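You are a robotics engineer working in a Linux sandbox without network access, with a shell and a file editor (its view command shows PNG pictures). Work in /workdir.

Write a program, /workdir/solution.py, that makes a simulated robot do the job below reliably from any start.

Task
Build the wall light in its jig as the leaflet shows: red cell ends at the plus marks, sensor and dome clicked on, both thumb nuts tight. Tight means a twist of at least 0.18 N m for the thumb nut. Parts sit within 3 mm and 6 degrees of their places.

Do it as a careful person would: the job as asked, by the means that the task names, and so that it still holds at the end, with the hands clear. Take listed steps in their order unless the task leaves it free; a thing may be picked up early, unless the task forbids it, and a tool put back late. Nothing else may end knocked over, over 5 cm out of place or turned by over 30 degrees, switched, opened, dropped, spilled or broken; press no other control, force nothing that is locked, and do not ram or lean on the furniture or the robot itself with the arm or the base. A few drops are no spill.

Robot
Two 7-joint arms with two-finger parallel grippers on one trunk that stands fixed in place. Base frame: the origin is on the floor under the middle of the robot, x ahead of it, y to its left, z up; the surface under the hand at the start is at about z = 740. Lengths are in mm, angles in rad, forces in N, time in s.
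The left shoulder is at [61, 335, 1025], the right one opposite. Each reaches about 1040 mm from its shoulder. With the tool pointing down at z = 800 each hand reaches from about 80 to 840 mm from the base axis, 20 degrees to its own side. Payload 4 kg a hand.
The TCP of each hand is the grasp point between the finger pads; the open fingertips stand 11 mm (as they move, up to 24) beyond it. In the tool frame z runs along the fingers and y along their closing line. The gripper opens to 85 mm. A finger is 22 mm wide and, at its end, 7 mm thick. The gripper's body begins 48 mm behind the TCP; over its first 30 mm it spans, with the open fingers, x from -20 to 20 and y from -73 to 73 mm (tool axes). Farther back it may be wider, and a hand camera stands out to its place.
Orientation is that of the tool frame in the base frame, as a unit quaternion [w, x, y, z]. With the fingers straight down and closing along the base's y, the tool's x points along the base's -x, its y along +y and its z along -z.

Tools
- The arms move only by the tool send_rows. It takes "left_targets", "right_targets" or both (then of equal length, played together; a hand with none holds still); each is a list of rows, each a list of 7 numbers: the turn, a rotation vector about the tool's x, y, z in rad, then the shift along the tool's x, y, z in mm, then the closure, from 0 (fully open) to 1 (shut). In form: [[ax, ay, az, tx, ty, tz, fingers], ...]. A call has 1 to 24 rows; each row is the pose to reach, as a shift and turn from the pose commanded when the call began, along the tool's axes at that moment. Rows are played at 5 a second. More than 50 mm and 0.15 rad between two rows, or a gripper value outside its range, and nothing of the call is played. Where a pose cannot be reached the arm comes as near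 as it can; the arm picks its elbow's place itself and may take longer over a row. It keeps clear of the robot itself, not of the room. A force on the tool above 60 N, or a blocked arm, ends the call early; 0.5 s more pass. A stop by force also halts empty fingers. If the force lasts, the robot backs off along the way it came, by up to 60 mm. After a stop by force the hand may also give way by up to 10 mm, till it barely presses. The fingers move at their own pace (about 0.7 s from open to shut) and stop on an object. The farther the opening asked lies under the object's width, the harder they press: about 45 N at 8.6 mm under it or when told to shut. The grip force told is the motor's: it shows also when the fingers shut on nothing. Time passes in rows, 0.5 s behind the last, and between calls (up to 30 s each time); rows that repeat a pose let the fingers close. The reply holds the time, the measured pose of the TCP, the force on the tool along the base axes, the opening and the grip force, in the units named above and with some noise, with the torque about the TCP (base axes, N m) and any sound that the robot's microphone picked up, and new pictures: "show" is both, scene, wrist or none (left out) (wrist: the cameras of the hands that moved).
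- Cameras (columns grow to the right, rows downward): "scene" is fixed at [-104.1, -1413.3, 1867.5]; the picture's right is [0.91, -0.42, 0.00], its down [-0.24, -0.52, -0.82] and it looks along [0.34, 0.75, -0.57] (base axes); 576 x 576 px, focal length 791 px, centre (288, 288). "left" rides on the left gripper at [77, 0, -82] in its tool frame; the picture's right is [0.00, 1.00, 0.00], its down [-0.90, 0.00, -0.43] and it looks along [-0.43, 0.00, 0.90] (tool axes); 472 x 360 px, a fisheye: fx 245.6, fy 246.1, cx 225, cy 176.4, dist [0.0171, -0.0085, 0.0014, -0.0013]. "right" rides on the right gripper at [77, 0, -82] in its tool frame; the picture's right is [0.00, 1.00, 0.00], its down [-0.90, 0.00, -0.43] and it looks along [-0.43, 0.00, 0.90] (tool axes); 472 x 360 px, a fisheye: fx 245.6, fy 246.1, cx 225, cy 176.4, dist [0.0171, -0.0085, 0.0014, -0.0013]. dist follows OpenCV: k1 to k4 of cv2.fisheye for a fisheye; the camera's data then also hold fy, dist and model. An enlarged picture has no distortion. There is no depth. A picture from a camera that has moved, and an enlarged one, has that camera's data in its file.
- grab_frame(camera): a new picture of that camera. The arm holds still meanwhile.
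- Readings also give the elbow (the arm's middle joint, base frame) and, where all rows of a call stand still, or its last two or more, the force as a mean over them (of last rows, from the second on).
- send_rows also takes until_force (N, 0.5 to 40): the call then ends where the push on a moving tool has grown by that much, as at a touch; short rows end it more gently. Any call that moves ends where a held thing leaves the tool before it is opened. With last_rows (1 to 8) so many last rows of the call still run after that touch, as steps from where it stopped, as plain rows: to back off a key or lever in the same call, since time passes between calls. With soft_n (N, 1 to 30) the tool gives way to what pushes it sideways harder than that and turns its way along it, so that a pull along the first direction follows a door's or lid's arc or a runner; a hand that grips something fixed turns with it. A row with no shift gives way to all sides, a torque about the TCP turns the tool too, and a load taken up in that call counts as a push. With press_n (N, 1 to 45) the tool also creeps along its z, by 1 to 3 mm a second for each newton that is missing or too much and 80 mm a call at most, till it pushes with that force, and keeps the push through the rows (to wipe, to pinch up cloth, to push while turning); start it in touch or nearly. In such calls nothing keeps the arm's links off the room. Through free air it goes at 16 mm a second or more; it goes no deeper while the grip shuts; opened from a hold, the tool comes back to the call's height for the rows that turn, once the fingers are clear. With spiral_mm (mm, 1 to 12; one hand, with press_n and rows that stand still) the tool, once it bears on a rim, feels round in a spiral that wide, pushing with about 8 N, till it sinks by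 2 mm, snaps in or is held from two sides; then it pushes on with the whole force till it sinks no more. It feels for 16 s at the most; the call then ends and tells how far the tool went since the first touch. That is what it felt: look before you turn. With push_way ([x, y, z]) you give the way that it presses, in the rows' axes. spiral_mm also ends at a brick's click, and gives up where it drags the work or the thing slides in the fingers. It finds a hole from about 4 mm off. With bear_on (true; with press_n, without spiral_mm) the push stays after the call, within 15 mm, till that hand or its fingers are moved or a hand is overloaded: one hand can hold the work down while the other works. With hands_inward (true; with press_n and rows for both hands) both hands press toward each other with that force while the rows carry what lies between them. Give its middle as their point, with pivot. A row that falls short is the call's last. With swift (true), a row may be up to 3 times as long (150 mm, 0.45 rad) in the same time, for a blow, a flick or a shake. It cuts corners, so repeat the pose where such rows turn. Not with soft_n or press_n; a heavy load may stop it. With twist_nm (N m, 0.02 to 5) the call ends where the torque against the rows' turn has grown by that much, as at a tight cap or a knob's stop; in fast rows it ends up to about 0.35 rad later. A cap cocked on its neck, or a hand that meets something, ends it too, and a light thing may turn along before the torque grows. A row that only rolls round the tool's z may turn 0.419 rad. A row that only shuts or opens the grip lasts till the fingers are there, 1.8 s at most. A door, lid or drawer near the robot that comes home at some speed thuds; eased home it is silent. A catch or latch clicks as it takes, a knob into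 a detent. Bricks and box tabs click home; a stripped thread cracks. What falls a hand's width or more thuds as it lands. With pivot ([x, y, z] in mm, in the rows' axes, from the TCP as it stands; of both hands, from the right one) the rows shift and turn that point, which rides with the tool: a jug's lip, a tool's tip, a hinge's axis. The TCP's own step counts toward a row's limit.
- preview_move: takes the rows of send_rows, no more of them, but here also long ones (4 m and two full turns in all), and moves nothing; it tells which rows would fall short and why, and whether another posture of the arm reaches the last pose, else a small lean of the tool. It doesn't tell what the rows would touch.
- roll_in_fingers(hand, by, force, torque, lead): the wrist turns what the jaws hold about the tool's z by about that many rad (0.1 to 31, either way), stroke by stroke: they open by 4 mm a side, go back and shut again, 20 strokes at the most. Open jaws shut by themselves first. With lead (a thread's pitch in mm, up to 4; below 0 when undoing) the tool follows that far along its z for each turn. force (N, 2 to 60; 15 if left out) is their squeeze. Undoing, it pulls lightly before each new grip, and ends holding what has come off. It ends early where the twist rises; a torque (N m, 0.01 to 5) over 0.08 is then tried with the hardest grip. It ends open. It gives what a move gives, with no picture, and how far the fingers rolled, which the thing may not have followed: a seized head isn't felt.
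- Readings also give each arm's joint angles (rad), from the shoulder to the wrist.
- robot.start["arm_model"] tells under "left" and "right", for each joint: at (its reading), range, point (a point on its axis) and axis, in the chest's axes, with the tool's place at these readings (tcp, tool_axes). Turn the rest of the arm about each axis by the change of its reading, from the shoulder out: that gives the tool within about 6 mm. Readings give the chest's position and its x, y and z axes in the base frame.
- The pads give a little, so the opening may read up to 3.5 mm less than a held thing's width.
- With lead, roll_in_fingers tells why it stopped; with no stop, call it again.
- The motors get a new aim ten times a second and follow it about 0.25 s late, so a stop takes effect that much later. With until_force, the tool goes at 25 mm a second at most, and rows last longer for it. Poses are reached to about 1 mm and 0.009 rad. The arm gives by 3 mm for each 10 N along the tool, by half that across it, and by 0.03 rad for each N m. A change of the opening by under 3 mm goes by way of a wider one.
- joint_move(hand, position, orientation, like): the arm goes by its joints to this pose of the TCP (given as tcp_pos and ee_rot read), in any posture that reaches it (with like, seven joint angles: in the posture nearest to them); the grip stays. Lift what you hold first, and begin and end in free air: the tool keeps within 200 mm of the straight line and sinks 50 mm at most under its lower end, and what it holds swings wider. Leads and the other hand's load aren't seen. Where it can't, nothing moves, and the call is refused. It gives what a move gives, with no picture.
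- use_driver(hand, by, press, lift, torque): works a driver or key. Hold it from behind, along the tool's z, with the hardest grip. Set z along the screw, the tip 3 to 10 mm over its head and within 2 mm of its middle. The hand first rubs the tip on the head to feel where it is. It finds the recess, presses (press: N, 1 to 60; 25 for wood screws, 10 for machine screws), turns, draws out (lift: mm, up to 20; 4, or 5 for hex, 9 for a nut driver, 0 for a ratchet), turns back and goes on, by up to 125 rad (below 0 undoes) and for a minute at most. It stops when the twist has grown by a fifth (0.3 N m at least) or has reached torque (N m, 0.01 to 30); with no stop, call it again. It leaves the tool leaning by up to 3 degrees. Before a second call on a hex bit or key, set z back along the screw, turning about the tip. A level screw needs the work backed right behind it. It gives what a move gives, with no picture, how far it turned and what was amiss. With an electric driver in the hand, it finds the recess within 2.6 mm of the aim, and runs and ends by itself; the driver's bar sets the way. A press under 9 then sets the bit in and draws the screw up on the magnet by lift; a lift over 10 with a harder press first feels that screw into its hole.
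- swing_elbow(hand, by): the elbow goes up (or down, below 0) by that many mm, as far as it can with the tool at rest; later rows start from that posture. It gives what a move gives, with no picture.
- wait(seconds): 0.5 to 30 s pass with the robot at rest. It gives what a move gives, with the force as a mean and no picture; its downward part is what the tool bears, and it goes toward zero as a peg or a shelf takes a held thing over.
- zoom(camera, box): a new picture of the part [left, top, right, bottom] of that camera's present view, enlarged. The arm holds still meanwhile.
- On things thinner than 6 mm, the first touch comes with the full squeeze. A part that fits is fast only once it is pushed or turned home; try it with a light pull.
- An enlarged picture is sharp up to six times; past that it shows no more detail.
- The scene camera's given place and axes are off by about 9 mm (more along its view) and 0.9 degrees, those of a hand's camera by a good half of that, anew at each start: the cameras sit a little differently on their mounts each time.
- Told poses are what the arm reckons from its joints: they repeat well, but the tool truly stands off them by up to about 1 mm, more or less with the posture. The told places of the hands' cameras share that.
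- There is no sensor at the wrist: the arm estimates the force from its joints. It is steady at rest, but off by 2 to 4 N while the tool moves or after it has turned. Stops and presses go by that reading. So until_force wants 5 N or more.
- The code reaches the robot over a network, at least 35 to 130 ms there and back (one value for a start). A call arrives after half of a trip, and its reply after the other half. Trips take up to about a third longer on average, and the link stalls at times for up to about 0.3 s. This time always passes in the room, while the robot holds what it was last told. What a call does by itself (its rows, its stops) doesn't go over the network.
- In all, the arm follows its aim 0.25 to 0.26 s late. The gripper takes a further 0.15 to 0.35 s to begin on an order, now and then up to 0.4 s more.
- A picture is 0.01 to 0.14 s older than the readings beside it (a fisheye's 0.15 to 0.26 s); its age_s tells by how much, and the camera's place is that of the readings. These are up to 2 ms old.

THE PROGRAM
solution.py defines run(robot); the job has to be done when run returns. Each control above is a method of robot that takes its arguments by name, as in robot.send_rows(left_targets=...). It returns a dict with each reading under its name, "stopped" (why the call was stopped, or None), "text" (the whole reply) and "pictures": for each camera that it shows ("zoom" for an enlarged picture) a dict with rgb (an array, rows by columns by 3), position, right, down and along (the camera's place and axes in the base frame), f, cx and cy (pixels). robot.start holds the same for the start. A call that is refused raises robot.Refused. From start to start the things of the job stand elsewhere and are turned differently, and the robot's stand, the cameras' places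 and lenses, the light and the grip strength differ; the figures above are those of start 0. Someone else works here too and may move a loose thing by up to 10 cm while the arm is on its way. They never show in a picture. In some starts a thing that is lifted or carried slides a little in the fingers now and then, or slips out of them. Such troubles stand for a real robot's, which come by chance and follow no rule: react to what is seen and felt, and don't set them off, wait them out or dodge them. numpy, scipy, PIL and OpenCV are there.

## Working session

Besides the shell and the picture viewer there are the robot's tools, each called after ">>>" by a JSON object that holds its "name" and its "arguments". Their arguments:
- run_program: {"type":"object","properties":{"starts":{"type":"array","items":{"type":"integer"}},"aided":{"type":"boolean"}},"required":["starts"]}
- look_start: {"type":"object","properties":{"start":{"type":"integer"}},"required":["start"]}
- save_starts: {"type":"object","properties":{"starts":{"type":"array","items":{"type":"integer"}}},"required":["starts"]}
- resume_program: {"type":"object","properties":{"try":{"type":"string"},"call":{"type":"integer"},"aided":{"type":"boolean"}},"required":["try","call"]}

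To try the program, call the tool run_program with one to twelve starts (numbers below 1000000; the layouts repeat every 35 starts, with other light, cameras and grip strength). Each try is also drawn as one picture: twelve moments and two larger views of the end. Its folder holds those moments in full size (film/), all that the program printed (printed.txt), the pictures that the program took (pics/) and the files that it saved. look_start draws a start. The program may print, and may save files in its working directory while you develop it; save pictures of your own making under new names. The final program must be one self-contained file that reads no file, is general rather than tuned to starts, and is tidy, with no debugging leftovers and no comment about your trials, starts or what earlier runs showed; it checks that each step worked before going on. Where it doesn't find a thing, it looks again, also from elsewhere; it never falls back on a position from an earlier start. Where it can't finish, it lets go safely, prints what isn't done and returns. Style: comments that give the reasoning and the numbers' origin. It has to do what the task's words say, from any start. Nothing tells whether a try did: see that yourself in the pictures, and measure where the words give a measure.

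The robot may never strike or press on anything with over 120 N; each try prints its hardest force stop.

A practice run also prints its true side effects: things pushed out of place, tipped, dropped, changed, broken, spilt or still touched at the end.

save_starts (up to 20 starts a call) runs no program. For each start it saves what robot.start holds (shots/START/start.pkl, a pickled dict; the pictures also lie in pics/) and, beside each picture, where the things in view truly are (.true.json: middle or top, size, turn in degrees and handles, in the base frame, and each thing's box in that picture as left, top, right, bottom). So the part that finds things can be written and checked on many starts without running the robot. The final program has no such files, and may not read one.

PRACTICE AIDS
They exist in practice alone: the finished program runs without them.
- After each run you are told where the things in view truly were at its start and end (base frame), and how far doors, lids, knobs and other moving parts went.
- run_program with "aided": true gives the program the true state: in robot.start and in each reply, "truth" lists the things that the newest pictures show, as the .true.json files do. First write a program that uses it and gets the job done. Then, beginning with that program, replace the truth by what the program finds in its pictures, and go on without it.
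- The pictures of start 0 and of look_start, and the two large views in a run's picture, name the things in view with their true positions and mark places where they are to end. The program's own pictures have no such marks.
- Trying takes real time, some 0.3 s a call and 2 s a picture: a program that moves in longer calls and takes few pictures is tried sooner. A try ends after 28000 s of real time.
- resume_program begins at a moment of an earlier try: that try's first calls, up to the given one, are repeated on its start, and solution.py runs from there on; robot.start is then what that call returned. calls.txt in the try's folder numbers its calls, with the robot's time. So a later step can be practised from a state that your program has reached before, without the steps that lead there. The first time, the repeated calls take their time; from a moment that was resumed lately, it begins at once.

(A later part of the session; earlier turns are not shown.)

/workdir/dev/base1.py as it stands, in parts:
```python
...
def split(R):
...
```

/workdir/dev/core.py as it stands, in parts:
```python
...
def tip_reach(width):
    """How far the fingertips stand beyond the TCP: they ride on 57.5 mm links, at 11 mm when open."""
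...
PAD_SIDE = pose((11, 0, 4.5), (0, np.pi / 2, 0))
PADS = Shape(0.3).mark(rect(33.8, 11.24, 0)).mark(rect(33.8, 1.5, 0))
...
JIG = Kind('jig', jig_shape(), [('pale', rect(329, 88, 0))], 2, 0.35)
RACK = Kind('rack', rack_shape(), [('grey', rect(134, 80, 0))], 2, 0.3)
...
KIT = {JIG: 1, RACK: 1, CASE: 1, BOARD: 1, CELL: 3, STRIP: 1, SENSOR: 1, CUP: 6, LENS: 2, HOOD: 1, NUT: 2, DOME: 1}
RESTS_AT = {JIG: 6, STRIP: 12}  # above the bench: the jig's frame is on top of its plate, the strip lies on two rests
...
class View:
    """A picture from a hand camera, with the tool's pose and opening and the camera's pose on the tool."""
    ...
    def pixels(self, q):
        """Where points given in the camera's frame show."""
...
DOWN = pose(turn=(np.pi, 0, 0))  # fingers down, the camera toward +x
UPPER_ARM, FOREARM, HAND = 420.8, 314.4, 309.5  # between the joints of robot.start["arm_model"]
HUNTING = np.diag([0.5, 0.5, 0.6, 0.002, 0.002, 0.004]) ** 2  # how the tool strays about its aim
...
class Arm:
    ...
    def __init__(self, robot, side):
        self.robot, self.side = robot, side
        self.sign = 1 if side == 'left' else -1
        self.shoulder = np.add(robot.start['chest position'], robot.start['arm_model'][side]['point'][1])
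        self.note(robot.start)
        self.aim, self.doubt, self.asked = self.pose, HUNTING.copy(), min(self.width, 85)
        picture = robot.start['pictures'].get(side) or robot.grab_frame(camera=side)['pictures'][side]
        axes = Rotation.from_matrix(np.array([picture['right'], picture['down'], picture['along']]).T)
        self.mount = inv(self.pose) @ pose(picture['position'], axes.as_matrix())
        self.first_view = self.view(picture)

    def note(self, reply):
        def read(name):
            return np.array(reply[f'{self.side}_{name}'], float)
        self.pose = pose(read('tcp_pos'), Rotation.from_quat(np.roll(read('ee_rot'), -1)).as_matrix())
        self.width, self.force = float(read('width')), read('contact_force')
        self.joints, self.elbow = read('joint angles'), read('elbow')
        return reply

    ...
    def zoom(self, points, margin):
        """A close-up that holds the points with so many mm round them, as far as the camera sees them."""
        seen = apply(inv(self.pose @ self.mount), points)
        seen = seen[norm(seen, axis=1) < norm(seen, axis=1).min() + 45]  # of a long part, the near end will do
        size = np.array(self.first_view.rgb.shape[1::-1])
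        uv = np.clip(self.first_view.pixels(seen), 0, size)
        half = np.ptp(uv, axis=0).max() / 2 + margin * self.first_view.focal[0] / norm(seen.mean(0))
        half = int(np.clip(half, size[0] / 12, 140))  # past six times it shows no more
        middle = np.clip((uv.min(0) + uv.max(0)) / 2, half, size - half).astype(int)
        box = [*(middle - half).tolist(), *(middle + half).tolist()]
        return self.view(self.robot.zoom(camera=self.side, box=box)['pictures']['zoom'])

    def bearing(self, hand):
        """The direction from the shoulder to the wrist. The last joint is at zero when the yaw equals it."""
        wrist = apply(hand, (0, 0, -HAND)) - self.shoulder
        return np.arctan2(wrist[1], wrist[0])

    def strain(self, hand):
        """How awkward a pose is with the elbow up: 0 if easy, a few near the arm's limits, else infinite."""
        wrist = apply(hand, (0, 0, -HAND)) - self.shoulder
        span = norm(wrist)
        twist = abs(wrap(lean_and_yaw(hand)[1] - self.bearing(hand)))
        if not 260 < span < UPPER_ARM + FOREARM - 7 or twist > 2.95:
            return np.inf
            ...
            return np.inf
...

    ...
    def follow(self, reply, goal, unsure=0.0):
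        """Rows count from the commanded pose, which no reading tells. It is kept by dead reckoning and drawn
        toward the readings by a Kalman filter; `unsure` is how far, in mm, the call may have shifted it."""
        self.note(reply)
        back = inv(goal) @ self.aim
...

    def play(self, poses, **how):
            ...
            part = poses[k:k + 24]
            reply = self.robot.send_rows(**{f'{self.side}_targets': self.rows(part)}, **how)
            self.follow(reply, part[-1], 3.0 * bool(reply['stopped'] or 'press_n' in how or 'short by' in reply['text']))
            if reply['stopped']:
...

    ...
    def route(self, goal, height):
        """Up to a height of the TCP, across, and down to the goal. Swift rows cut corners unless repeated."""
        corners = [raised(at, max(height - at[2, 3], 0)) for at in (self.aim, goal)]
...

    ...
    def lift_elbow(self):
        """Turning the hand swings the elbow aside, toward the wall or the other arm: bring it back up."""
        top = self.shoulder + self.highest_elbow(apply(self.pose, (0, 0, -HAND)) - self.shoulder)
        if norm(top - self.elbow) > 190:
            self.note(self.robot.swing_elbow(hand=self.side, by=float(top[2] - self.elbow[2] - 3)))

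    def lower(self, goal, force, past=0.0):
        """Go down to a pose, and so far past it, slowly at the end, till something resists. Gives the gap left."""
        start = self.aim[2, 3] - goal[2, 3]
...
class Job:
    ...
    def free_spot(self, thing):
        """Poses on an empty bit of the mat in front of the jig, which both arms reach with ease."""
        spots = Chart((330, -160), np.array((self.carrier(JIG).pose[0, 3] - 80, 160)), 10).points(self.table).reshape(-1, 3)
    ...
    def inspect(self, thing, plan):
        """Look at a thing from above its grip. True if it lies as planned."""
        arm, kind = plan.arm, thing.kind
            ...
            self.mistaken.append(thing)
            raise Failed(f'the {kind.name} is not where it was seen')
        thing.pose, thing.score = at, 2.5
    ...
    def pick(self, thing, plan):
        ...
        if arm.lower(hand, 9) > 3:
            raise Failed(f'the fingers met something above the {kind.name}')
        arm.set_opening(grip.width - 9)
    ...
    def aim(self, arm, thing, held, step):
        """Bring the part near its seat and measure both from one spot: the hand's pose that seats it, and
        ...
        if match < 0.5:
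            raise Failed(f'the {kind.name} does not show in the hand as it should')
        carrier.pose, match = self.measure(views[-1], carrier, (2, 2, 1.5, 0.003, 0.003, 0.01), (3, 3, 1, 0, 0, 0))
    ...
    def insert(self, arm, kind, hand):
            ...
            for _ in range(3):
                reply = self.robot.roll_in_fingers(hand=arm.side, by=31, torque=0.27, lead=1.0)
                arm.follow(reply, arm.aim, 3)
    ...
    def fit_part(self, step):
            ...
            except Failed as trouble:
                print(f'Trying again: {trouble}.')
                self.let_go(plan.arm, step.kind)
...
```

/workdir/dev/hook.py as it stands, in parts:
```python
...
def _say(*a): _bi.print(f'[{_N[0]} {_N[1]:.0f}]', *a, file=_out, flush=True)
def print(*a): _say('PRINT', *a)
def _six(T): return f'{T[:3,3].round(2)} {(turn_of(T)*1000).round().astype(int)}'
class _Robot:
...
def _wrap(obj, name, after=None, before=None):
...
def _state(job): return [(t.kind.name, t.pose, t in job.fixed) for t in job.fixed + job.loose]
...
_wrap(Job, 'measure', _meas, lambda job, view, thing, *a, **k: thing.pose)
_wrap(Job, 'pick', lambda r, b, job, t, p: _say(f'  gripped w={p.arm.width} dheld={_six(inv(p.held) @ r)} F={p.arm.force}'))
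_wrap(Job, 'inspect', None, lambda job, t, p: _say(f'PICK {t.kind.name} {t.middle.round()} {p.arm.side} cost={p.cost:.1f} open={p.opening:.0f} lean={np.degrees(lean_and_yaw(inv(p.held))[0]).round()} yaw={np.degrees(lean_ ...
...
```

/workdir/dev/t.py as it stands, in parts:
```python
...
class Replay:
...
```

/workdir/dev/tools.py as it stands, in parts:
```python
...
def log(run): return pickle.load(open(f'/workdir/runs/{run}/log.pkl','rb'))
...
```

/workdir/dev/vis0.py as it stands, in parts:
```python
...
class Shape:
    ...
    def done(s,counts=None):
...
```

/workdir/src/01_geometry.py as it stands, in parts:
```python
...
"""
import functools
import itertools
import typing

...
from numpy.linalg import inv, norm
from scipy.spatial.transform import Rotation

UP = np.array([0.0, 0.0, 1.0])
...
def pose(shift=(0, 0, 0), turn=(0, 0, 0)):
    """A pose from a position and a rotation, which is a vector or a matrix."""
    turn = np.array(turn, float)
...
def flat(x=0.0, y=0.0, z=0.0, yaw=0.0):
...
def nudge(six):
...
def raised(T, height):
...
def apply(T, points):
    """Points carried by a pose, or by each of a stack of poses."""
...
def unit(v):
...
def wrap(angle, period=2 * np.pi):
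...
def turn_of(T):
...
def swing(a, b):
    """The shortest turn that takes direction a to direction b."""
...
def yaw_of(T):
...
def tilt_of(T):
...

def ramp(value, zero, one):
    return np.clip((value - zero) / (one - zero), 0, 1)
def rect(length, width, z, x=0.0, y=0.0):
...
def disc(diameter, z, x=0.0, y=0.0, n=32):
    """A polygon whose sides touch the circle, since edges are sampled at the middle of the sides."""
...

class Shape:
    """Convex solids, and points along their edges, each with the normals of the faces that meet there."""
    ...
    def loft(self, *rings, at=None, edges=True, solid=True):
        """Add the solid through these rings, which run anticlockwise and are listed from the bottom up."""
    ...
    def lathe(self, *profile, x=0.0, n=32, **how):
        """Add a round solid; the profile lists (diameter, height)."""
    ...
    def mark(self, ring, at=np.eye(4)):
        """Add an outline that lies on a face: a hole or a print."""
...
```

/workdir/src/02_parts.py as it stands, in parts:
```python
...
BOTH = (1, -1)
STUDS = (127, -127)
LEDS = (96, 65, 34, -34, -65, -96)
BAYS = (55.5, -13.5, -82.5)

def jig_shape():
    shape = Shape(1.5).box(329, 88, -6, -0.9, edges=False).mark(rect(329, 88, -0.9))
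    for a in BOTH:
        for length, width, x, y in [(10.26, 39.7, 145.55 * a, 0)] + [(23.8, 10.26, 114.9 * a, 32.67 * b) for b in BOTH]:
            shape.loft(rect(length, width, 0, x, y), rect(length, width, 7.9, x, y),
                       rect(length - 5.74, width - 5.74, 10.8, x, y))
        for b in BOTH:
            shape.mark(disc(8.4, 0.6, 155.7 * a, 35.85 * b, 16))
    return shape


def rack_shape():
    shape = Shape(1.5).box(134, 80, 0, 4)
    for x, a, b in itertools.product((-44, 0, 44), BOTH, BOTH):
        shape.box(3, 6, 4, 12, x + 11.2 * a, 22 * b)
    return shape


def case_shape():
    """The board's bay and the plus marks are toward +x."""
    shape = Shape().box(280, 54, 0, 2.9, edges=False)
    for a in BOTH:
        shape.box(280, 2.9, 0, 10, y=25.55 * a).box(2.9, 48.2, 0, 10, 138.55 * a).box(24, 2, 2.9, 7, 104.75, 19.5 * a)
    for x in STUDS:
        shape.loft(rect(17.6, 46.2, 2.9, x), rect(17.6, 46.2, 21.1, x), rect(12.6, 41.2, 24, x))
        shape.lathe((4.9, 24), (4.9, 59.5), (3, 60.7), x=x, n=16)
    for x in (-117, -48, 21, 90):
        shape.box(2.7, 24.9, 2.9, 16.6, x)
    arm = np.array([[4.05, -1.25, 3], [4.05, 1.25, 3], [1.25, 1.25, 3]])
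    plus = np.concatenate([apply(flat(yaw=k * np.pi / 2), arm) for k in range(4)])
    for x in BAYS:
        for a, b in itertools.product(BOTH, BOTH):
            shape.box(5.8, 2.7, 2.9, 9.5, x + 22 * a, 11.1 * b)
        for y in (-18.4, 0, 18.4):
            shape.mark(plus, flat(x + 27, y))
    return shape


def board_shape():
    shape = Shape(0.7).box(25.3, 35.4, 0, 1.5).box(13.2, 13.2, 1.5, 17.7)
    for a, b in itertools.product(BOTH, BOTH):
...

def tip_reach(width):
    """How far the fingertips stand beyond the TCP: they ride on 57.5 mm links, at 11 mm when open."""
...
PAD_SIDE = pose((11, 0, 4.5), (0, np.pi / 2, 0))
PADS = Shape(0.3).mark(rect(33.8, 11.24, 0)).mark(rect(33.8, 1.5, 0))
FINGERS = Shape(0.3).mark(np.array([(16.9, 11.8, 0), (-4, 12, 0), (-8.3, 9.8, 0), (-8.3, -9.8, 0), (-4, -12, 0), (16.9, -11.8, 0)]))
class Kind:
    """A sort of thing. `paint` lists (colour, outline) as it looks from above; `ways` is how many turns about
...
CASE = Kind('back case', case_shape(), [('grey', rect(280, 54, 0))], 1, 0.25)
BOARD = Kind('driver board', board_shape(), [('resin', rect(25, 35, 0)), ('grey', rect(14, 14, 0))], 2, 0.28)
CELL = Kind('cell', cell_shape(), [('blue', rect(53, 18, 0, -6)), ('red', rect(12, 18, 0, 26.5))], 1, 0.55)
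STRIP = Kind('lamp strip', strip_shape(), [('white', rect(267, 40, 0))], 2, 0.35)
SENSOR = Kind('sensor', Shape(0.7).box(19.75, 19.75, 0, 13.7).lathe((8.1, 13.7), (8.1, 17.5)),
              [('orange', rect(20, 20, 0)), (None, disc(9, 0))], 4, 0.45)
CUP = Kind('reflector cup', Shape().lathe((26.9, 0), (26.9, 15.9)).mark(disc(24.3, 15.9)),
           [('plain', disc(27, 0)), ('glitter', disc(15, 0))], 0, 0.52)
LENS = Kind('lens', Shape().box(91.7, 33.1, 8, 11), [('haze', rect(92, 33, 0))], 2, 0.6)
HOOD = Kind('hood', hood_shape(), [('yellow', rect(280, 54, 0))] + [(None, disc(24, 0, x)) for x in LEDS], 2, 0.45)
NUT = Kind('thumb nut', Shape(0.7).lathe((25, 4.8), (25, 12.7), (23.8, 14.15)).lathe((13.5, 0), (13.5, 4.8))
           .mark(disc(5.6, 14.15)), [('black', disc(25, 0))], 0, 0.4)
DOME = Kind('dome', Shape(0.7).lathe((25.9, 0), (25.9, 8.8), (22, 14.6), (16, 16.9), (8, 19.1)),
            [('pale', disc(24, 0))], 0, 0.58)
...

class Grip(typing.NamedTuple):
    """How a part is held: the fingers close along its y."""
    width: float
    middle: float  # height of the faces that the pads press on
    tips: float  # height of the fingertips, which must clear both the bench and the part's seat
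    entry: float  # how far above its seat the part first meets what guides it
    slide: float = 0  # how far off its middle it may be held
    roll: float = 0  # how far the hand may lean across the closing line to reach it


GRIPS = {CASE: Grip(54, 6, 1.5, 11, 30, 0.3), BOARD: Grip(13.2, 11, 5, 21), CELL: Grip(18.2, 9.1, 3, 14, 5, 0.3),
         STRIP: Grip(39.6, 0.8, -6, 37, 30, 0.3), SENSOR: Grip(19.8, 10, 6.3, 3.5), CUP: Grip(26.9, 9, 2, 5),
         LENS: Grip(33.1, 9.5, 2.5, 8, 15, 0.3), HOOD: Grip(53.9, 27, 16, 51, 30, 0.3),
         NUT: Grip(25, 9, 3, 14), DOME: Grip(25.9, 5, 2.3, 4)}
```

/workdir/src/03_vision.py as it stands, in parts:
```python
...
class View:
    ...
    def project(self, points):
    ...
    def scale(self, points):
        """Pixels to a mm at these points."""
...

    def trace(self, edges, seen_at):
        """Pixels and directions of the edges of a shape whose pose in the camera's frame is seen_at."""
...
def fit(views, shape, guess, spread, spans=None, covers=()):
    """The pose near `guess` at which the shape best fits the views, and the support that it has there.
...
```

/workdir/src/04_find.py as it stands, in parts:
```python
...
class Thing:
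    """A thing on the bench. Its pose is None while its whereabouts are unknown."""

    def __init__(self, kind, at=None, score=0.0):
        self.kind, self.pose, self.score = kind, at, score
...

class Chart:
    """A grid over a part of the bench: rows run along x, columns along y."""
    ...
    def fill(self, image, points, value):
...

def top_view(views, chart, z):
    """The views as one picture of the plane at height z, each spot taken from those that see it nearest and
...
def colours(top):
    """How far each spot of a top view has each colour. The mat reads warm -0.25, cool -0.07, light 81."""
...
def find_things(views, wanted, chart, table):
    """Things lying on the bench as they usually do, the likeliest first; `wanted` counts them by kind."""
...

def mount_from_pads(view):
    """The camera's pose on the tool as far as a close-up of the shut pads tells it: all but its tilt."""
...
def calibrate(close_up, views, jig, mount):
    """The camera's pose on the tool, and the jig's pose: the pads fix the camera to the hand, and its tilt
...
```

```bash
cd /workdir; cp -r src /workdir/tmp/src_v1; python - <<'E'
import re
p='src/02_parts.py'; s=open(p).read()
a=s.index('def jig_shape'); b=s.index('def tip_reach')
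s=s[:a]+'''def jig_shape():
    shape = Shape(1.5).box(329, 88.7, -6, -0.6, edges=False).mark(rect(329, 88.7, -0.6))
    for a in BOTH:
        for length, width, x, y in [(10.3, 39.7, 145.5 * a, 0)] + [(23.7, 10.3, 114.8 * a, 32.7 * b) for b in BOTH]:
            shape.loft(rect(length, width, 0, x, y), rect(length, width, 7.85, x, y),
                       rect(length - 5.6, width - 5.6, 10.75, x, y))
        for b in BOTH:
            shape.mark(disc(8.4, 0.3, 155.5 * a, 35.9 * b, 16))
    return shape


def rack_shape():
    shape = Shape(1.5).box(134, 80, 0, 4)
    for x, a, b in itertools.product((-44, 0, 44), BOTH, BOTH):
        shape.box(3, 6, 4, 12, x + 11.2 * a, 22 * b)
    return shape


def case_shape():
    """The board's bay and the plus marks are toward +x."""
    shape = Shape().box(279, 53, 0, 3.6, edges=False)
    for a, x in zip(BOTH, STUDS):
        shape.box(279.8, 2.8, 0.2, 11.4, y=25.5 * a).box(2.8, 48.2, 0.2, 11.4, 138.5 * a)
        shape.box(24.8, 2, 3.6, 9.7, 104.9, 19.55 * a)
        shape.loft(rect(17.7, 46.4, 3.6, x), rect(17.7, 46.4, 22.1, x), rect(13.1, 41.8, 25.1, x))
        shape.lathe((5, 25), (5, 46.5), x=x, n=16).lathe((5, 46.5), (5, 60.1), (3, 61.3), x=x, n=16)
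    for x in (-116.9, -48, 20.9, 89.8):
        shape.box(2.7, 24.9, 3.6, 17.55, x)
    arm = np.array([[4.05, -1.25, 3.7], [4.05, 1.25, 3.7], [1.25, 1.25, 3.7]])
    plus = np.concatenate([apply(flat(yaw=k * np.pi / 2), arm) for k in range(4)])
    for x in BAYS:
        for a, b in itertools.product(BOTH, BOTH):
            shape.box(5.8, 2.8, 3.6, 12.9, x + 22 * a, 11.1 * b)
        for y in (-18.5, 0, 18.5):
            shape.mark(plus, flat(x + 27, y))
    return shape


def board_shape():
    shape = Shape(0.7).box(25.5, 35.9, 0.1, 1.6).box(13.7, 13.7, 1.6, 18)
    for a, b in itertools.product(BOTH, BOTH):
        shape.box(5.9, 4, 1.6, 3, 6 * a, 13 * b)
    return shape


def cell_shape():
    """The red end is toward +x; as a solid of its own it gives an edge where the colour changes."""
    lying = pose((0, 0, 9), (0, np.pi / 2, 0))
    return (Shape().lathe((16.3, -32.4), (18.35, -31.9), (18.35, 20.35), at=lying)
            .lathe((18.4, 20.35), (18.4, 31.6), (16.7, 32.4), at=lying).mark(disc(6.4, 33.2, n=16), lying))


def strip_shape():
    shape = Shape().box(268.8, 40, 0, 1.6)
    for a, x in zip(BOTH, STUDS):
        shape.mark(disc(6.05, 1.6, x, n=16)).box(24.6, 1.8, 1.6, 4.8, y=11.4 * a).box(1.8, 24.6, 1.6, 4.8, 11.4 * a)
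    for x in LEDS:
        shape.lathe((9.05, 1.6), (9.05, 2.9), (5.2, 6.15), x=x, n=24)
    return shape


def cup_shape():
    underside = pose(turn=(np.pi, 0, 0))
    return Shape().lathe((26.7, 0), (26.9, 16.1)).mark(disc(24.3, 16.1)).mark(disc(11, 0), underside)


def lens_shape():
    shape = Shape().box(91.9, 32.75, 8.6, 10.4)
    for x in (-31, 0, 31):
        shape.lathe((12, 0), (20, 8.6), x=x, n=12, edges=False)
    return shape


def hood_shape():
    shape = Shape().box(280, 54, 0, 37).lathe((20.7, 37), (20.7, 39.85), (18.6, 40.9)).mark(disc(14.5, 40.9))
    for x in STUDS:
        shape.mark(disc(6.2, 37, x, n=16))
    for x in LEDS:
        shape.mark(disc(23.7, 37, x))
    return shape


'''+s[b:]
s=s.replace("rect(33.8, 11.24, 0)).mark(rect(33.8, 1.5, 0))","rect(34, 11.31, 0)).mark(rect(34, 1.5, 0))")
s=s.replace("Shape(0.7).box(19.75, 19.75, 0, 13.7).lathe((8.1, 13.7), (8.1, 17.5))","Shape(0.7).box(19.9, 19.9, 0.2, 14).lathe((8.6, 14), (8.6, 17.6))")
s=s.replace("""Shape().lathe((26.9, 0), (26.9, 15.9)).mark(disc(24.3, 15.9)),
           [('plain'""","cup_shape(), [('plain'")
s=s.replace("Shape().box(91.7, 33.1, 8, 11)","lens_shape()")
s=s.replace("""Shape(0.7).lathe((25, 4.8), (25, 12.7), (23.8, 14.15)).lathe((13.5, 0), (13.5, 4.8))
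           .mark(disc(5.6, 14.15)), [('black', disc(25, 0))], 0, 0.4)""","""Shape(0.7).lathe((13.5, 0), (13.5, 5)).lathe((25, 5), (24.05, 14.6)).mark(disc(5.6, 14.6)),
           [('black', disc(25, 0))], 0, 0.5)""")
s=s.replace("(25.9, 0), (25.9, 8.8), (22, 14.6), (16, 16.9), (8, 19.1)","(25.9, 0), (25.9, 9.3), (22, 15.2), (16, 17.3), (8, 18.8)")
s=s.replace("\nKIT = {","STUD = Kind('stud', Shape(0.3).lathe((5, 0), (5, 11.1), (3, 12.3)), [], 0, 0.4)  # what stands out of the hood\n\nKIT = {")
a=s.index('class Grip(')
s=s[:a]+'''class Grip(typing.NamedTuple):
    """How a part is held: the fingers close along its y."""
    width: float
    middle: float  # height of the faces that the pads press on
    tips: float  # height of the fingertips, which must clear both the bench and the part's seat
    entry: float  # how far above its seat the part is clear of what guides it
    slide: float = 0  # how far off its middle it may be held
    roll: float = 0  # how far the hand may lean across the closing line to reach it


GRIPS = {CASE: Grip(54, 6.5, 2, 11, 30, 0.3), BOARD: Grip(14, 12, 6, 21), CELL: Grip(18.2, 9, 3, 14, 5, 0.3),
         STRIP: Grip(40, 0.8, -6, 37, 30, 0.3), SENSOR: Grip(20, 10, 6, 3.5), CUP: Grip(26.8, 9, 3, 5),
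         LENS: Grip(33, 9.5, 3, 8, 15, 0.3), HOOD: Grip(54, 27, 16, 50, 30, 0.3),
         NUT: Grip(25.2, 9.5, 4, 13), DOME: Grip(25.8, 5, 2.3, 4)}

'''
open(p,'w').write(s)
E
cat > src/05_arm.py <<'E'
# -------------------------------------------------------------------------------------------- arms

class Failed(Exception):
    """A move didn't work out, and is worth another try; the message says what was seen or felt."""


class Stuck(Exception):
    """The job can't go on."""


DOWN = pose(turn=(np.pi, 0, 0))  # fingers down, the camera toward +x
UPPER_ARM, FOREARM, HAND = 420.8, 314.4, 309.5  # between the joints of robot.start["arm_model"]
HUNTING = np.diag([0.5, 0.5, 0.6, 0.002, 0.002, 0.004]) ** 2  # how the tool strays about its aim


def hand_pose(position, yaw, lean=(0, 0, 0)):
    return pose(position, lean) @ flat(yaw=yaw) @ DOWN


def lean_and_yaw(hand):
    lean = swing(-UP, hand[:3, 2])
    return lean, yaw_of(pose(turn=-lean) @ hand)


class Link:
    """Calls the robot and listens to every reply: a part snaps as it clicks on, and pops as it comes off."""

    def __init__(self, robot):
        self.robot, self.clicks = robot, 0

    def __call__(self, control, **arguments):
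        try:
            reply = getattr(self.robot, control)(**arguments)
        except self.robot.Refused as refusal:
            raise Failed(f'{control} was refused: {refusal}') from refusal
        for sound in re.findall('snap|pop', str(reply.get('heard'))):
            self.clicks = max(self.clicks + (1 if sound == 'snap' else -1), 0)
        return reply


class Arm:
    """One arm with its gripper and camera. `pose` is the measured pose and `aim` the commanded one;
    `load` is the thing in its fingers and `held` that thing's pose in the tool frame."""

    def __init__(self, call, start, side):
        self.call, self.side = call, side
        self.sign = 1 if side == 'left' else -1
        self.shoulder = np.add(start['chest position'], start['arm_model'][side]['point'][1])
        self.note(start)
        self.aim, self.doubt, self.asked = self.pose, HUNTING.copy(), min(self.width, 85)
        self.load, self.held, self.shunned = None, None, []
        picture = start['pictures'].get(side) or call('grab_frame', camera=side)['pictures'][side]
        axes = Rotation.from_matrix(np.array([picture['right'], picture['down'], picture['along']]).T)
        self.mount = inv(self.pose) @ pose(picture['position'], axes.as_matrix())
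        self.first_view = self.view(picture)

    def note(self, reply):
        def read(name):
            return np.array(reply[f'{self.side}_{name}'], float)
        self.pose = pose(read('tcp_pos'), Rotation.from_quat(np.roll(read('ee_rot'), -1)).as_matrix())
        self.width, self.force = float(read('width')), read('contact_force')
        self.joints, self.elbow = read('joint angles'), read('elbow')
        return reply

    def view(self, picture):
        return View(picture, self.pose, self.width, self.mount)

    def frame(self):
        return self.view(self.call('grab_frame', camera=self.side)['pictures'][self.side])

    def zoom(self, points, margin):
        """A close-up that holds the points with so many mm round them, as far as the camera sees them."""
        seen = apply(inv(self.pose @ self.mount), points)
        seen = seen[norm(seen, axis=1) < norm(seen, axis=1).min() + 45]  # of a long part, the near end will do
        size = np.array(self.first_view.rgb.shape[1::-1])
        uv = np.clip(self.first_view.pixels(seen), 0, size)
        half = np.ptp(uv, axis=0).max() / 2 + margin * self.first_view.focal[0] / norm(seen.mean(0))
        half = int(np.clip(half, size[0] / 12, 140))  # past six times it shows no more
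        middle = np.clip((uv.min(0) + uv.max(0)) / 2, half, size - half).astype(int)
        box = [*(middle - half).tolist(), *(middle + half).tolist()]
        return self.view(self.call('zoom', camera=self.side, box=box)['pictures']['zoom'])

    def bearing(self, hand):
        """The direction from the shoulder to the wrist. The last joint is at zero when the yaw equals it."""
        wrist = apply(hand, (0, 0, -HAND)) - self.shoulder
        return np.arctan2(wrist[1], wrist[0])

    def strain(self, hand):
        """How awkward a pose is with the elbow up: 0 if easy, a few near the arm's limits, else infinite.
        Poses near one that has given trouble count as awkward too."""
        wrist = apply(hand, (0, 0, -HAND)) - self.shoulder
        span = norm(wrist)
        if not 260 < span < UPPER_ARM + FOREARM - 7 or hand[2, 2] > -0.7:
            return np.inf
        twist = abs(wrap(lean_and_yaw(hand)[1] - self.bearing(hand)))
        bend = norm(swing(wrist - self.highest_elbow(wrist), hand[:3, 2]))
        if twist > 2.95 or not 0.25 < bend < 1.98:  # a straight wrist is singular
            return np.inf
        across = -self.sign * hand[1, 3] - 0.5 * (hand[0, 3] - 350)  # toward the other arm at rest
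        return (3 * ramp(span, 700, 728) + 2 * ramp(twist, 2.3, 2.95) + 2 * ramp(bend, 1.8, 1.98)
                + 2 * ramp(bend, 0.45, 0.25) + 2 * ramp(across, -100, 160) + 40 * ramp(across, 160, 220)
                + 5 * sum(close(hand, other, 50, 0.25) for other in self.shunned))

    @staticmethod
    def highest_elbow(wrist):
        along = unit(wrist)
        out = (UPPER_ARM ** 2 - FOREARM ** 2 + wrist @ wrist) / (2 * norm(wrist))
        return out * along + np.sqrt(max(UPPER_ARM ** 2 - out ** 2, 0)) * unit(UP - along[2] * along)

    def rows(self, poses):
        steps = [inv(self.aim) @ at for at in poses]
        return [[*turn_of(step).tolist(), *step[:3, 3].tolist(), float(1 - self.asked / 85)] for step in steps]

    def follow(self, reply, goal, unsure=0.0):
        """Rows count from the commanded pose, which no reading tells. It is kept by dead reckoning and drawn
        toward the readings by a Kalman filter; `unsure` is how far, in mm, the call may have shifted it."""
        self.note(reply)
        back = inv(goal) @ self.aim
        carry = np.kron(np.eye(2), back[:3, :3])
        carry[:3, 3:] = np.cross(back[:3, 3], back[:3, :3], axis=0)
        off = inv(goal) @ self.pose
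        off = np.r_[off[:3, 3], turn_of(off)]
        surprise = np.where(off ** 2 > 16 * np.diag(HUNTING), 4 * abs(off), 0)
        doubt = carry @ self.doubt @ carry.T + np.diag(surprise + np.repeat([0.05 + unsure, 0.0002], 3)) ** 2
        gain = doubt @ inv(doubt + HUNTING * (9 if unsure else 1))
        self.aim, self.doubt = goal @ nudge(gain @ off), doubt - gain @ doubt
        return reply

    def play(self, poses, **how):
        for k in range(0, len(poses), 24):
            part = poses[k:k + 24]
            reply = self.note(self.call('send_rows', **{f'{self.side}_targets': self.rows(part)}, **how))
            if "row's line" in reply['text']:  # a touch leaves the commanded pose on the line, as far as the tool got
                self.follow(reply, raised(part[-1], self.pose[2, 3] - part[-1][2, 3]))
            elif reply['stopped']:
                self.follow(reply, self.pose, 3.0)
            else:
                self.follow(reply, part[-1], 3.0 * ('short by' in reply['text']))
            if reply['stopped'] or self.load and self.empty:
                break
        return reply

    @property
    def empty(self):
        return self.width < self.asked + 3

    def blend(self, start, goal, share, position):
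        """A pose turned part of the way from start to goal, the way round that the last joint's range allows."""
        (lean, yaw), (new_lean, new_yaw) = lean_and_yaw(start), lean_and_yaw(goal)
        change = wrap(new_yaw - yaw)
        if not close(start, goal, 100, 0.2):
            wound = self.bearing(start) - self.sign * self.joints[6]
            change = self.bearing(goal) + wrap(new_yaw - self.bearing(goal)) - wound - wrap(yaw - wound)
        return hand_pose(position, yaw + share * change, lean + share * (new_lean - lean))

    def line(self, start, goal, step, turn):
        """Poses from start to goal, at most so far apart."""
        shift = goal[:3, 3] - start[:3, 3]
        angle = 10 * norm(turn_of(inv(start) @ self.blend(start, goal, 0.1, shift)))
        count = int(max(norm(shift) / step, angle / turn)) + 1
        return [self.blend(start, goal, u, start[:3, 3] + u * shift) for u in np.arange(1, count + 1) / count]

    def move(self, goal, step=25.0):
        self.play(self.line(self.aim, goal, step, 0.1))

    def rise(self, height):
        """Go straight up; a row at rest lets the arm settle for a picture."""
        goal = raised(self.aim, height)
        self.play(self.line(self.aim, goal, 15, 0.1) + [goal])

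    def go(self, poses):
        """Follow a long way through free air, and see that the hand arrives."""
        goal = poses[-1]
        reply = self.play(poses + [goal], swift=True)
        if self.load and self.empty:
            raise Failed(f'the {self.load.kind.name} left the fingers on the way')
        if not reply['stopped']:
            self.lift_elbow()
            if not close(self.pose, goal, 6, 0.05) and close(self.pose, goal, 60, 1):
                self.move(goal)
        if not close(self.pose, goal, 12, 0.1):
            self.shunned.append(goal)
            raise Failed(f"the {self.side} arm did not arrive: {reply['stopped'] or 'it fell short'}")

    def travel(self, goal, height):
        """Up to a height of the TCP, across, and down to the goal. Swift rows cut corners unless repeated."""
        corners = [raised(at, max(height - at[2, 3], 0)) for at in (self.aim, goal)]
        poses = []
        for start, end, step in ((self.aim, corners[0], 30), (*corners, 60), (corners[1], goal, 30)):
            if not np.allclose(start, end):
                poses += self.line(start, end, step, 0.3) + [end]
        self.go(poses or [goal])

    def lift_elbow(self):
        """Turning the hand swings the elbow aside, toward the wall or the other arm: bring it back up."""
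        top = self.shoulder + self.highest_elbow(apply(self.pose, (0, 0, -HAND)) - self.shoulder)
        if norm(top - self.elbow) > 190:
            with contextlib.suppress(Failed):
                self.note(self.call('swing_elbow', hand=self.side, by=float(top[2] - self.elbow[2] - 3)))

    def lower(self, goal, force, past=0.0):
        """Go down to a pose, and so far past it, slowly at the end, till something resists. Gives the gap left."""
        start = self.aim[2, 3] - goal[2, 3]
        heights = np.r_[np.arange(start - 2, 6, -4.8), np.arange(min(start, 5), -past, -2.5), -past, -past]
        self.play([raised(goal, height) for height in heights], until_force=force)
        return self.pose[2, 3] - goal[2, 3]

    def set_opening(self, width):
        self.asked = float(np.clip(width, 0, 85))
        self.play([self.aim])

    def let_go(self):
        """Open just enough to clear the part, since its neighbours are near, and back off."""
        self.load = None
        self.set_opening(self.width + 5)
        self.rise(45)

    def roll(self, by, **how):
        """Turn the nut between the fingers; gives why it stopped, if it did."""
        reply = self.note(self.call('roll_in_fingers', hand=self.side, by=by, **how))
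        self.aim, self.doubt, self.asked = self.pose, 9 * HUNTING, min(self.width, 85)
        return reply['stopped'] or ''


E
python - <<'E'
p='/workdir/src/01_geometry.py'; s=open(p).read()
s=s.replace("import functools\nimport itertools\n","import contextlib\nimport functools\nimport itertools\nimport re\n")
s=s.replace("from scipy.spatial.transform import Rotation","from scipy import ndimage, sparse\nfrom scipy.spatial import cKDTree\nfrom scipy.spatial.transform import Rotation")
s=s.replace("def ramp(",'''def close(a, b, distance, angle):
    return norm(a[:3, 3] - b[:3, 3]) < distance and norm(turn_of(inv(a) @ b)) < angle


def ramp(''')
open(p,'w').write(s)
E
python -c "import scipy; print(scipy.__version__)"; python --version; cd dev; python - <<'E'
from tools import *
L=log('011_start14'); print({k:v for k,v in L['calls'][85][2].items() if k=='heard'})
E
cat t8.py
```

```text
1.16.1
Python 3.13.15
{'heard': 'snap'}
from t import *
NAMES={'back case':CASE,'light hood':HOOD,'lamp strip':STRIP,'lithium cell':CELL,'driver board':BOARD,'reflector cup':CUP,'triple lens':LENS,'sensor block':SENSOR,'sensor dome':DOME}
class Rb: pass
for s in range(35):
    r=Rb(); r.start=pickle.load(open(f'../shots/{s}/start.pkl','rb')); arms=[Arm(r,'left'),Arm(r,'right')]
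    T=[Thing(NAMES[t['name']],flat(*t['centre'][:2],740+RESTS_AT.get(NAMES[t['name']],0),np.radians(t['yaw']))) for t in truth(s) if t['name'] in NAMES]
    st=[t for t in T if t.kind is STRIP]
    if not st: print(s,'no strip'); continue
    J=flat(*(st[0].pose[:2,3]-[183,100]),745,-np.pi/2); jx,jy=J[:2,3]
    room=lambda P: np.minimum(np.maximum(jx+260-P[:,0],abs(P[:,1]-jy)-215),np.minimum(jx+460-P[:,0],jy+630-P[:,1]))
    seats={CASE:[flat()],HOOD:[flat(z=10)],STRIP:[flat(z=24)],CELL:[flat(x,0,2.9) for x in BAYS],BOARD:[flat(104.75,0,2.9)],SENSOR:[flat(z=25.5)],LENS:[flat(x,0,33.5) for x in (65,-65)],CUP:[flat(x,0,25.5) for x in (96,)],DOME:[flat(z=47)]}
    rs=Relief([Thing(CASE,J)],J[:3,3],740,room); r0=Relief([Thing(JIG,J)],J[:3,3],740,room); out=[]; t0=time.time()
    for t in T:
        if t.kind is CUP and s%6: continue
        ar=Relief([o for o in T if o is not t],t.middle,740,room)
        ps=[plan_grip(arms,t,ar,J@S,r0 if t.kind is CASE else rs) for S in seats[t.kind]]; ps=[p for p in ps if p]
        if not ps: out.append(f'{t.kind.name} NONE'); continue
        p=min(ps,key=lambda p:p.cost); g=inv(p.held); l=np.degrees(lean_and_yaw(g)[0])
        if p.cost>7.5 or abs(l[0])>1: out.append(f'{t.kind.name.split()[-1]} {p.arm.side[0]} c{p.cost:.0f} r{l[0]:.0f} p{l[1]:.0f}')
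    print(s,int(jx),int(jy),' | '.join(out))
print(time.time()-t0)
```

```bash
cd /workdir; python - <<'E'
p='src/05_arm.py'; s=open(p).read()
a=s.index('    def blend('); b=s.index('    def move(')
s=s[:a]+'''    def turning_to(self, goal):
        """The angle from the aim to a goal, the way round that the last joint's range allows, and a function
        that gives the pose at a position with a share of that turn done."""
        (lean, yaw), (new_lean, new_yaw) = lean_and_yaw(self.aim), lean_and_yaw(goal)
        change = wrap(new_yaw - yaw)
        if not close(self.aim, goal, 100, 0.2):
            wound = self.bearing(self.aim) - self.sign * self.joints[6]
            change = self.bearing(goal) + wrap(new_yaw - self.bearing(goal)) - wound - wrap(yaw - wound)
        return (abs(change) + norm(new_lean - lean),
                lambda position, share: hand_pose(position, yaw + share * change, lean + share * (new_lean - lean)))

    def line(self, start, goal, step, turn):
        """Poses from a start, which is turned like the aim, to a goal, at most so far apart."""
        shift, (angle, turned) = goal[:3, 3] - start[:3, 3], self.turning_to(goal)
        count = int(max(norm(shift) / step, angle / turn)) + 1
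        return [turned(start[:3, 3] + u * shift, u) for u in np.arange(1, count + 1) / count]

'''+s[b:]
a=s.index('    def move('); b=s.index('    def lift_elbow(')
s=s[:a]+'''    def move(self, goal):
        self.play(self.line(self.aim, goal, 25, 0.1))

    def go(self, poses, **how):
        """Follow a long way through free air, and see that the hand arrives."""
        goal = poses[-1]
        reply = self.play(poses + [goal], **how)
        if self.load and self.empty:
            raise Failed(f'the {self.load.kind.name} left the fingers on the way')
        if not reply['stopped']:
            self.lift_elbow()
            if not close(self.pose, goal, 6, 0.05) and close(self.pose, goal, 60, 1):
                self.move(goal)
        if not close(self.pose, goal, 12, 0.1):
            self.shunned.append(goal)
            raise Failed(f"the {self.side} arm did not arrive: {reply['stopped'] or 'it fell short'}")

    def travel(self, goal, height):
        """Up to a height of the TCP, across, and down to the goal. Swift rows cut corners unless repeated."""
        first, last = (raised(at, max(height - at[2, 3], 0)) for at in (self.aim, goal))
        self.go(plumb(self.aim, first[2, 3]) + [first] + self.line(first, last, 60, 0.3) + [last]
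                + plumb(last, goal[2, 3]) + [goal], swift=True)

'''+s[b:]
s=s.replace('''class Link:''','''def plumb(start, z, step=28):
    """Poses straight up or down to a height."""
    rise = z - start[2, 3]
    return [raised(start, height) for height in np.linspace(0, rise, int(np.ceil(abs(rise) / step)) + 1)[1:]]


class Link:''')
s=s.replace('''        self.play([raised(goal, height) for height in heights], until_force=force)
''','''        if not self.play([raised(goal, height) for height in heights], until_force=force)['stopped']:
            self.aim[2, 3] = goal[2, 3] - past  # in touch the arm gives, so the reading says nothing of the aim
''')
s=s.replace('''        self.rise(45)
''','''        rise = plumb(self.aim, self.pose[2, 3] + 45, 16)
        self.play(rise + rise[-1:])
''')
open(p,'w').write(s)

p='src/03_vision.py'; s=open(p).read()
s=s.replace('''    def trace(self''','''    def levelled(self, spot, half, cell):
        """This view as a camera in the same place would have it looking straight down, cut to a square round
        a spot. In it a thing keeps its looks as it moves sideways."""
        chart, eye = Chart(spot - half, spot + half, cell), self.pose[:3, 3]
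        row, column = (eye[:2] - chart.low) / cell
        smooth = cv2.GaussianBlur(self.rgb, (0, 0), 0.4 * cell * self.scale(spot))
        picture = dict(rgb=self.read(smooth, self.project(chart.points(spot[2]))),
                       f=(eye[2] - spot[2]) / cell, cx=column, cy=row)
        return View(picture, self.hand, self.width, inv(self.hand) @ pose(eye, [[0, 1, 0], [1, 0, 0], [0, 0, -1]]))

    def trace(self''')
open(p,'w').write(s)

p='src/04_find.py'; s=open(p).read()
a=s.index('class Chart:'); b=s.index('def top_view')
chart=s[a:b]; s=s[:a]+s[b:]
g=open('src/01_geometry.py').read(); g=g.replace('class Shape:',chart+'class Shape:'); open('src/01_geometry.py','w').write(g)
s=s.replace('''    """A thing on the bench. Its pose is None while its whereabouts are unknown."""

    def __init__(self, kind, at=None, score=0.0):''','''    """A thing on the bench, with a score for how surely it is what it seems."""

    def __init__(self, kind, at, score=2.5):''')
s=s.replace('''def mount_from_pads''','''def strange_spots(view, kind, things, chart, table):
    """Where something of about this kind's size lies on the mat that is none of the known things."""
    points = chart.points(table + 8)
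    top = top_view([view], chart, table + 8)
    known = np.zeros(view.rgb.shape[:2], np.uint8)
    for thing in things:
        cv2.fillConvexPoly(known, cv2.convexHull(view.project(thing.points).astype(np.int32)), 1)
    strange = (colours(top)['mat'] < 0.5) & (top[..., 1] > 0) & (view.read(cv2.dilate(known, None), view.project(points)) == 0)
    patches, count = ndimage.label(ndimage.binary_opening(strange, np.ones((3, 3))))
    usual = cv2.contourArea(cv2.convexHull(kind.corners[:, :2].astype(np.float32))) / chart.cell ** 2
    return [points[patches == k].mean(0) for k in range(1, count + 1) if 0.2 < (patches == k).sum() / usual < 3]


def postures(kind):
    """The turns in which a fallen part is looked for. A small one may lie any way up, a long one lies about level."""
    def turns(count, ways=1):
        return np.arange(count // ways) * 2 * np.pi / count
    if kind.radius < 30:
        angles = [(yaw, tip, spin) for tip in np.linspace(0, np.pi, 13) for yaw in turns(int(23 * np.sin(tip)) + 1)
                  for spin in turns(24, kind.ways or 24)]
    else:
        angles = [(yaw, tip, 0) for yaw in turns(2 * int(kind.radius), kind.ways) for tip in {LENS: (0, np.pi)}.get(kind, (0,))]
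        angles += [(0, tip * np.pi / 2, 0) for tip in BOTH if kind is CELL]
    return Rotation.from_euler('ZYZ', angles).as_matrix()


def locate(views, kind, spot, heights, covers, possible):
    """A thing of this kind in any posture near a spot, with its middle at one of the heights, or None. The
    outline of each posture is slid over each view; the best matches of all views together are then fitted."""
    cell, reach = max(1.0, kind.radius / 60), 30 + kind.radius / 4
    across = np.arange(-reach, reach, 1.5 * cell)
    middles = np.stack(np.meshgrid(spot[0] + across, spot[1] + across, heights), -1).reshape(len(across), -1, 3)
    levelled = [view.levelled(spot, kind.radius + reach + 15, cell) for view in views]
    fields = [(view, cv2.GaussianBlur(view.grain, (0, 0), 1.0), view.project(middles)) for view in levelled]
    guesses = []
    for turn in postures(kind):
        at, score = pose(spot, turn) @ flat(z=-kind.height / 2), 0
        for view, field, where in fields:
            uv, way = view.trace(kind.shape.outline(apply(inv(at), view.pose[:3, 3])), inv(view.pose) @ at)
            uv = (uv - view.project(spot)).round().astype(int)
            stamp = np.zeros((2 * abs(uv).max() + 1,) * 2 + (2,), np.float32)
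            stamp[tuple(uv.T[::-1] + len(stamp) // 2)] = np.c_[way[:, 0] ** 2 - way[:, 1] ** 2, 2 * way.prod(1)]
            score += view.read(sum(cv2.filter2D(field[..., k], -1, stamp[..., k]) for k in (0, 1)) / norm(stamp), where)
        guesses.append((score.max(), pose(middles.reshape(-1, 3)[score.argmax()] - spot) @ at))
    guesses = guesses[:1] + sorted(guesses, key=lambda guess: -guess[0])[:20 if kind.radius < 30 else 6]
    spans = None if kind.radius < 30 else (6, 6, 10, 0.5 * (kind is not CELL), 0.3, 0.03)
    best, most = None, 0
    for _, guess in guesses:
        at = fit(views, kind.shape, guess, (5, 5, 5, 0.2, 0.2, 0.2), spans)[0] if spans else guess
        for seen in (levelled, views):
            at, support = fit(seen, kind.shape, at, (5, 5, 5, 0.2, 0.2, 0.2), covers=covers)
        thing = Thing(kind, at, 1 + support / kind.crisp)
        evidence = (support - 0.2) * sum(len(view.outline(kind.shape, at, covers)) for view in views)
        if support > 0.8 * kind.crisp and evidence > most and possible(thing):
            best, most = thing, evidence
    return best


def mount_from_pads''')
open(p,'w').write(s)
E
cat > src/06_plan.py <<'E'
# ---------------------------------------------------------------------------------- choosing a grip

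HOVER = 55  # a part is looked at from so far above the gripping pose
LEAN = 0.6  # with more lean than this the hand's camera would come down on the bench


@functools.cache
def hand_points(width):
    """Points on the fingers, and on the underside of the body, the camera and the box across from it."""
    inner, tip = width / 2, tip_reach(width)
    sections = [(0, 11, 7), (4, 11, 7), (8, 11, 13), (14, 11, 13), (22, 11, 13), (30, 11, 14), (37, 19.5, 22), (45, 19.5, 31)]
    fingers = [(x, side * (inner + y), tip - back) for back, half, thick in sections for side in BOTH
               for x in np.linspace(-half, half, 7) for y in np.linspace(0, thick, 4)]
    body = [(x, y, -48) for x in np.linspace(-20, 20, 5) for y in np.linspace(-1, 1, 13) * max(62, inner + 31)]
    body += [(side * x, y, -64) for side in BOTH for x in range(35, 105, 11) for y in range(-24, 25, 12)]
    return np.array(fingers), np.array(body, float)


class Relief:
    """The heights of things round a spot, to tell how near a hand comes to them. `room` tells for points
    how far they are from the leaflet and the walls."""

    def __init__(self, things, spot, half, table, room):
        self.chart, self.table, self.room = Chart(spot[:2] - half, spot[:2] + half, 1), table, room
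        self.heights = {0: np.full(self.chart.size, table, np.float32)}
        solids = [apply(thing.pose, solid[2]) for thing in things for solid in thing.kind.shape.solids]
        for corners in sorted(solids, key=lambda corners: corners[:, 2].max()):
            self.chart.fill(self.heights[0], corners, corners[:, 2].max())

    def clearance(self, points, margin):
        """How far each point is above all that lies within a margin of it."""
        if margin not in self.heights:
            ring = cv2.getStructuringElement(cv2.MORPH_ELLIPSE, (2 * margin + 1,) * 2)
            self.heights[margin] = cv2.dilate(self.heights[0], ring)
        return points[..., 2] - self.chart.read(self.heights[margin], points)

    def crowding(self, hand, width):
        """0 with room to spare, a few when it gets tight, 30 or more where the hand would hit something."""
        fingers, body = (apply(hand, points) for points in hand_points(round(width)))
        return (sum(cost * ramp(self.clearance(fingers, margin).min(), 0, -1.5) for margin, cost in ((0, 30), (2, 3), (6, 1)))
                + 40 * (self.clearance(body, 6).min() < 5)
                + 40 * ramp(self.room(np.r_[fingers, body]).min(), 8, -25) ** 2)


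def alike(kind, at):
    """The poses in which a thing looks the same."""
    count = kind.ways or 24
    return [at @ flat(yaw=2 * np.pi * k / count) for k in range(count)]


def nearest_alike(kind, at, other):
    yaw = yaw_of(inv(at) @ other)
    return at @ flat(yaw=yaw - wrap(yaw, 2 * np.pi / kind.ways) if kind.ways else yaw)


@functools.cache
def grip_choices(kind):
    """(cost, the tool's pose in the part's frame), the plainest first."""
    grip, choices = GRIPS[kind], []

    def add(cost, slide, yaw, pitch, roll, aside, beyond=None):
        at = flat(slide, 0, grip.middle, yaw) @ pose(turn=(0, pitch, 0)) @ pose(turn=(roll, 0, 0)) @ DOWN
        # Leaning lowers a corner of a fingertip, so the hand rises by as much.
        drop = 10 * abs(at[2, 0]) + (grip.width / 2 + 8) * abs(at[2, 1]) * (kind is not STRIP)
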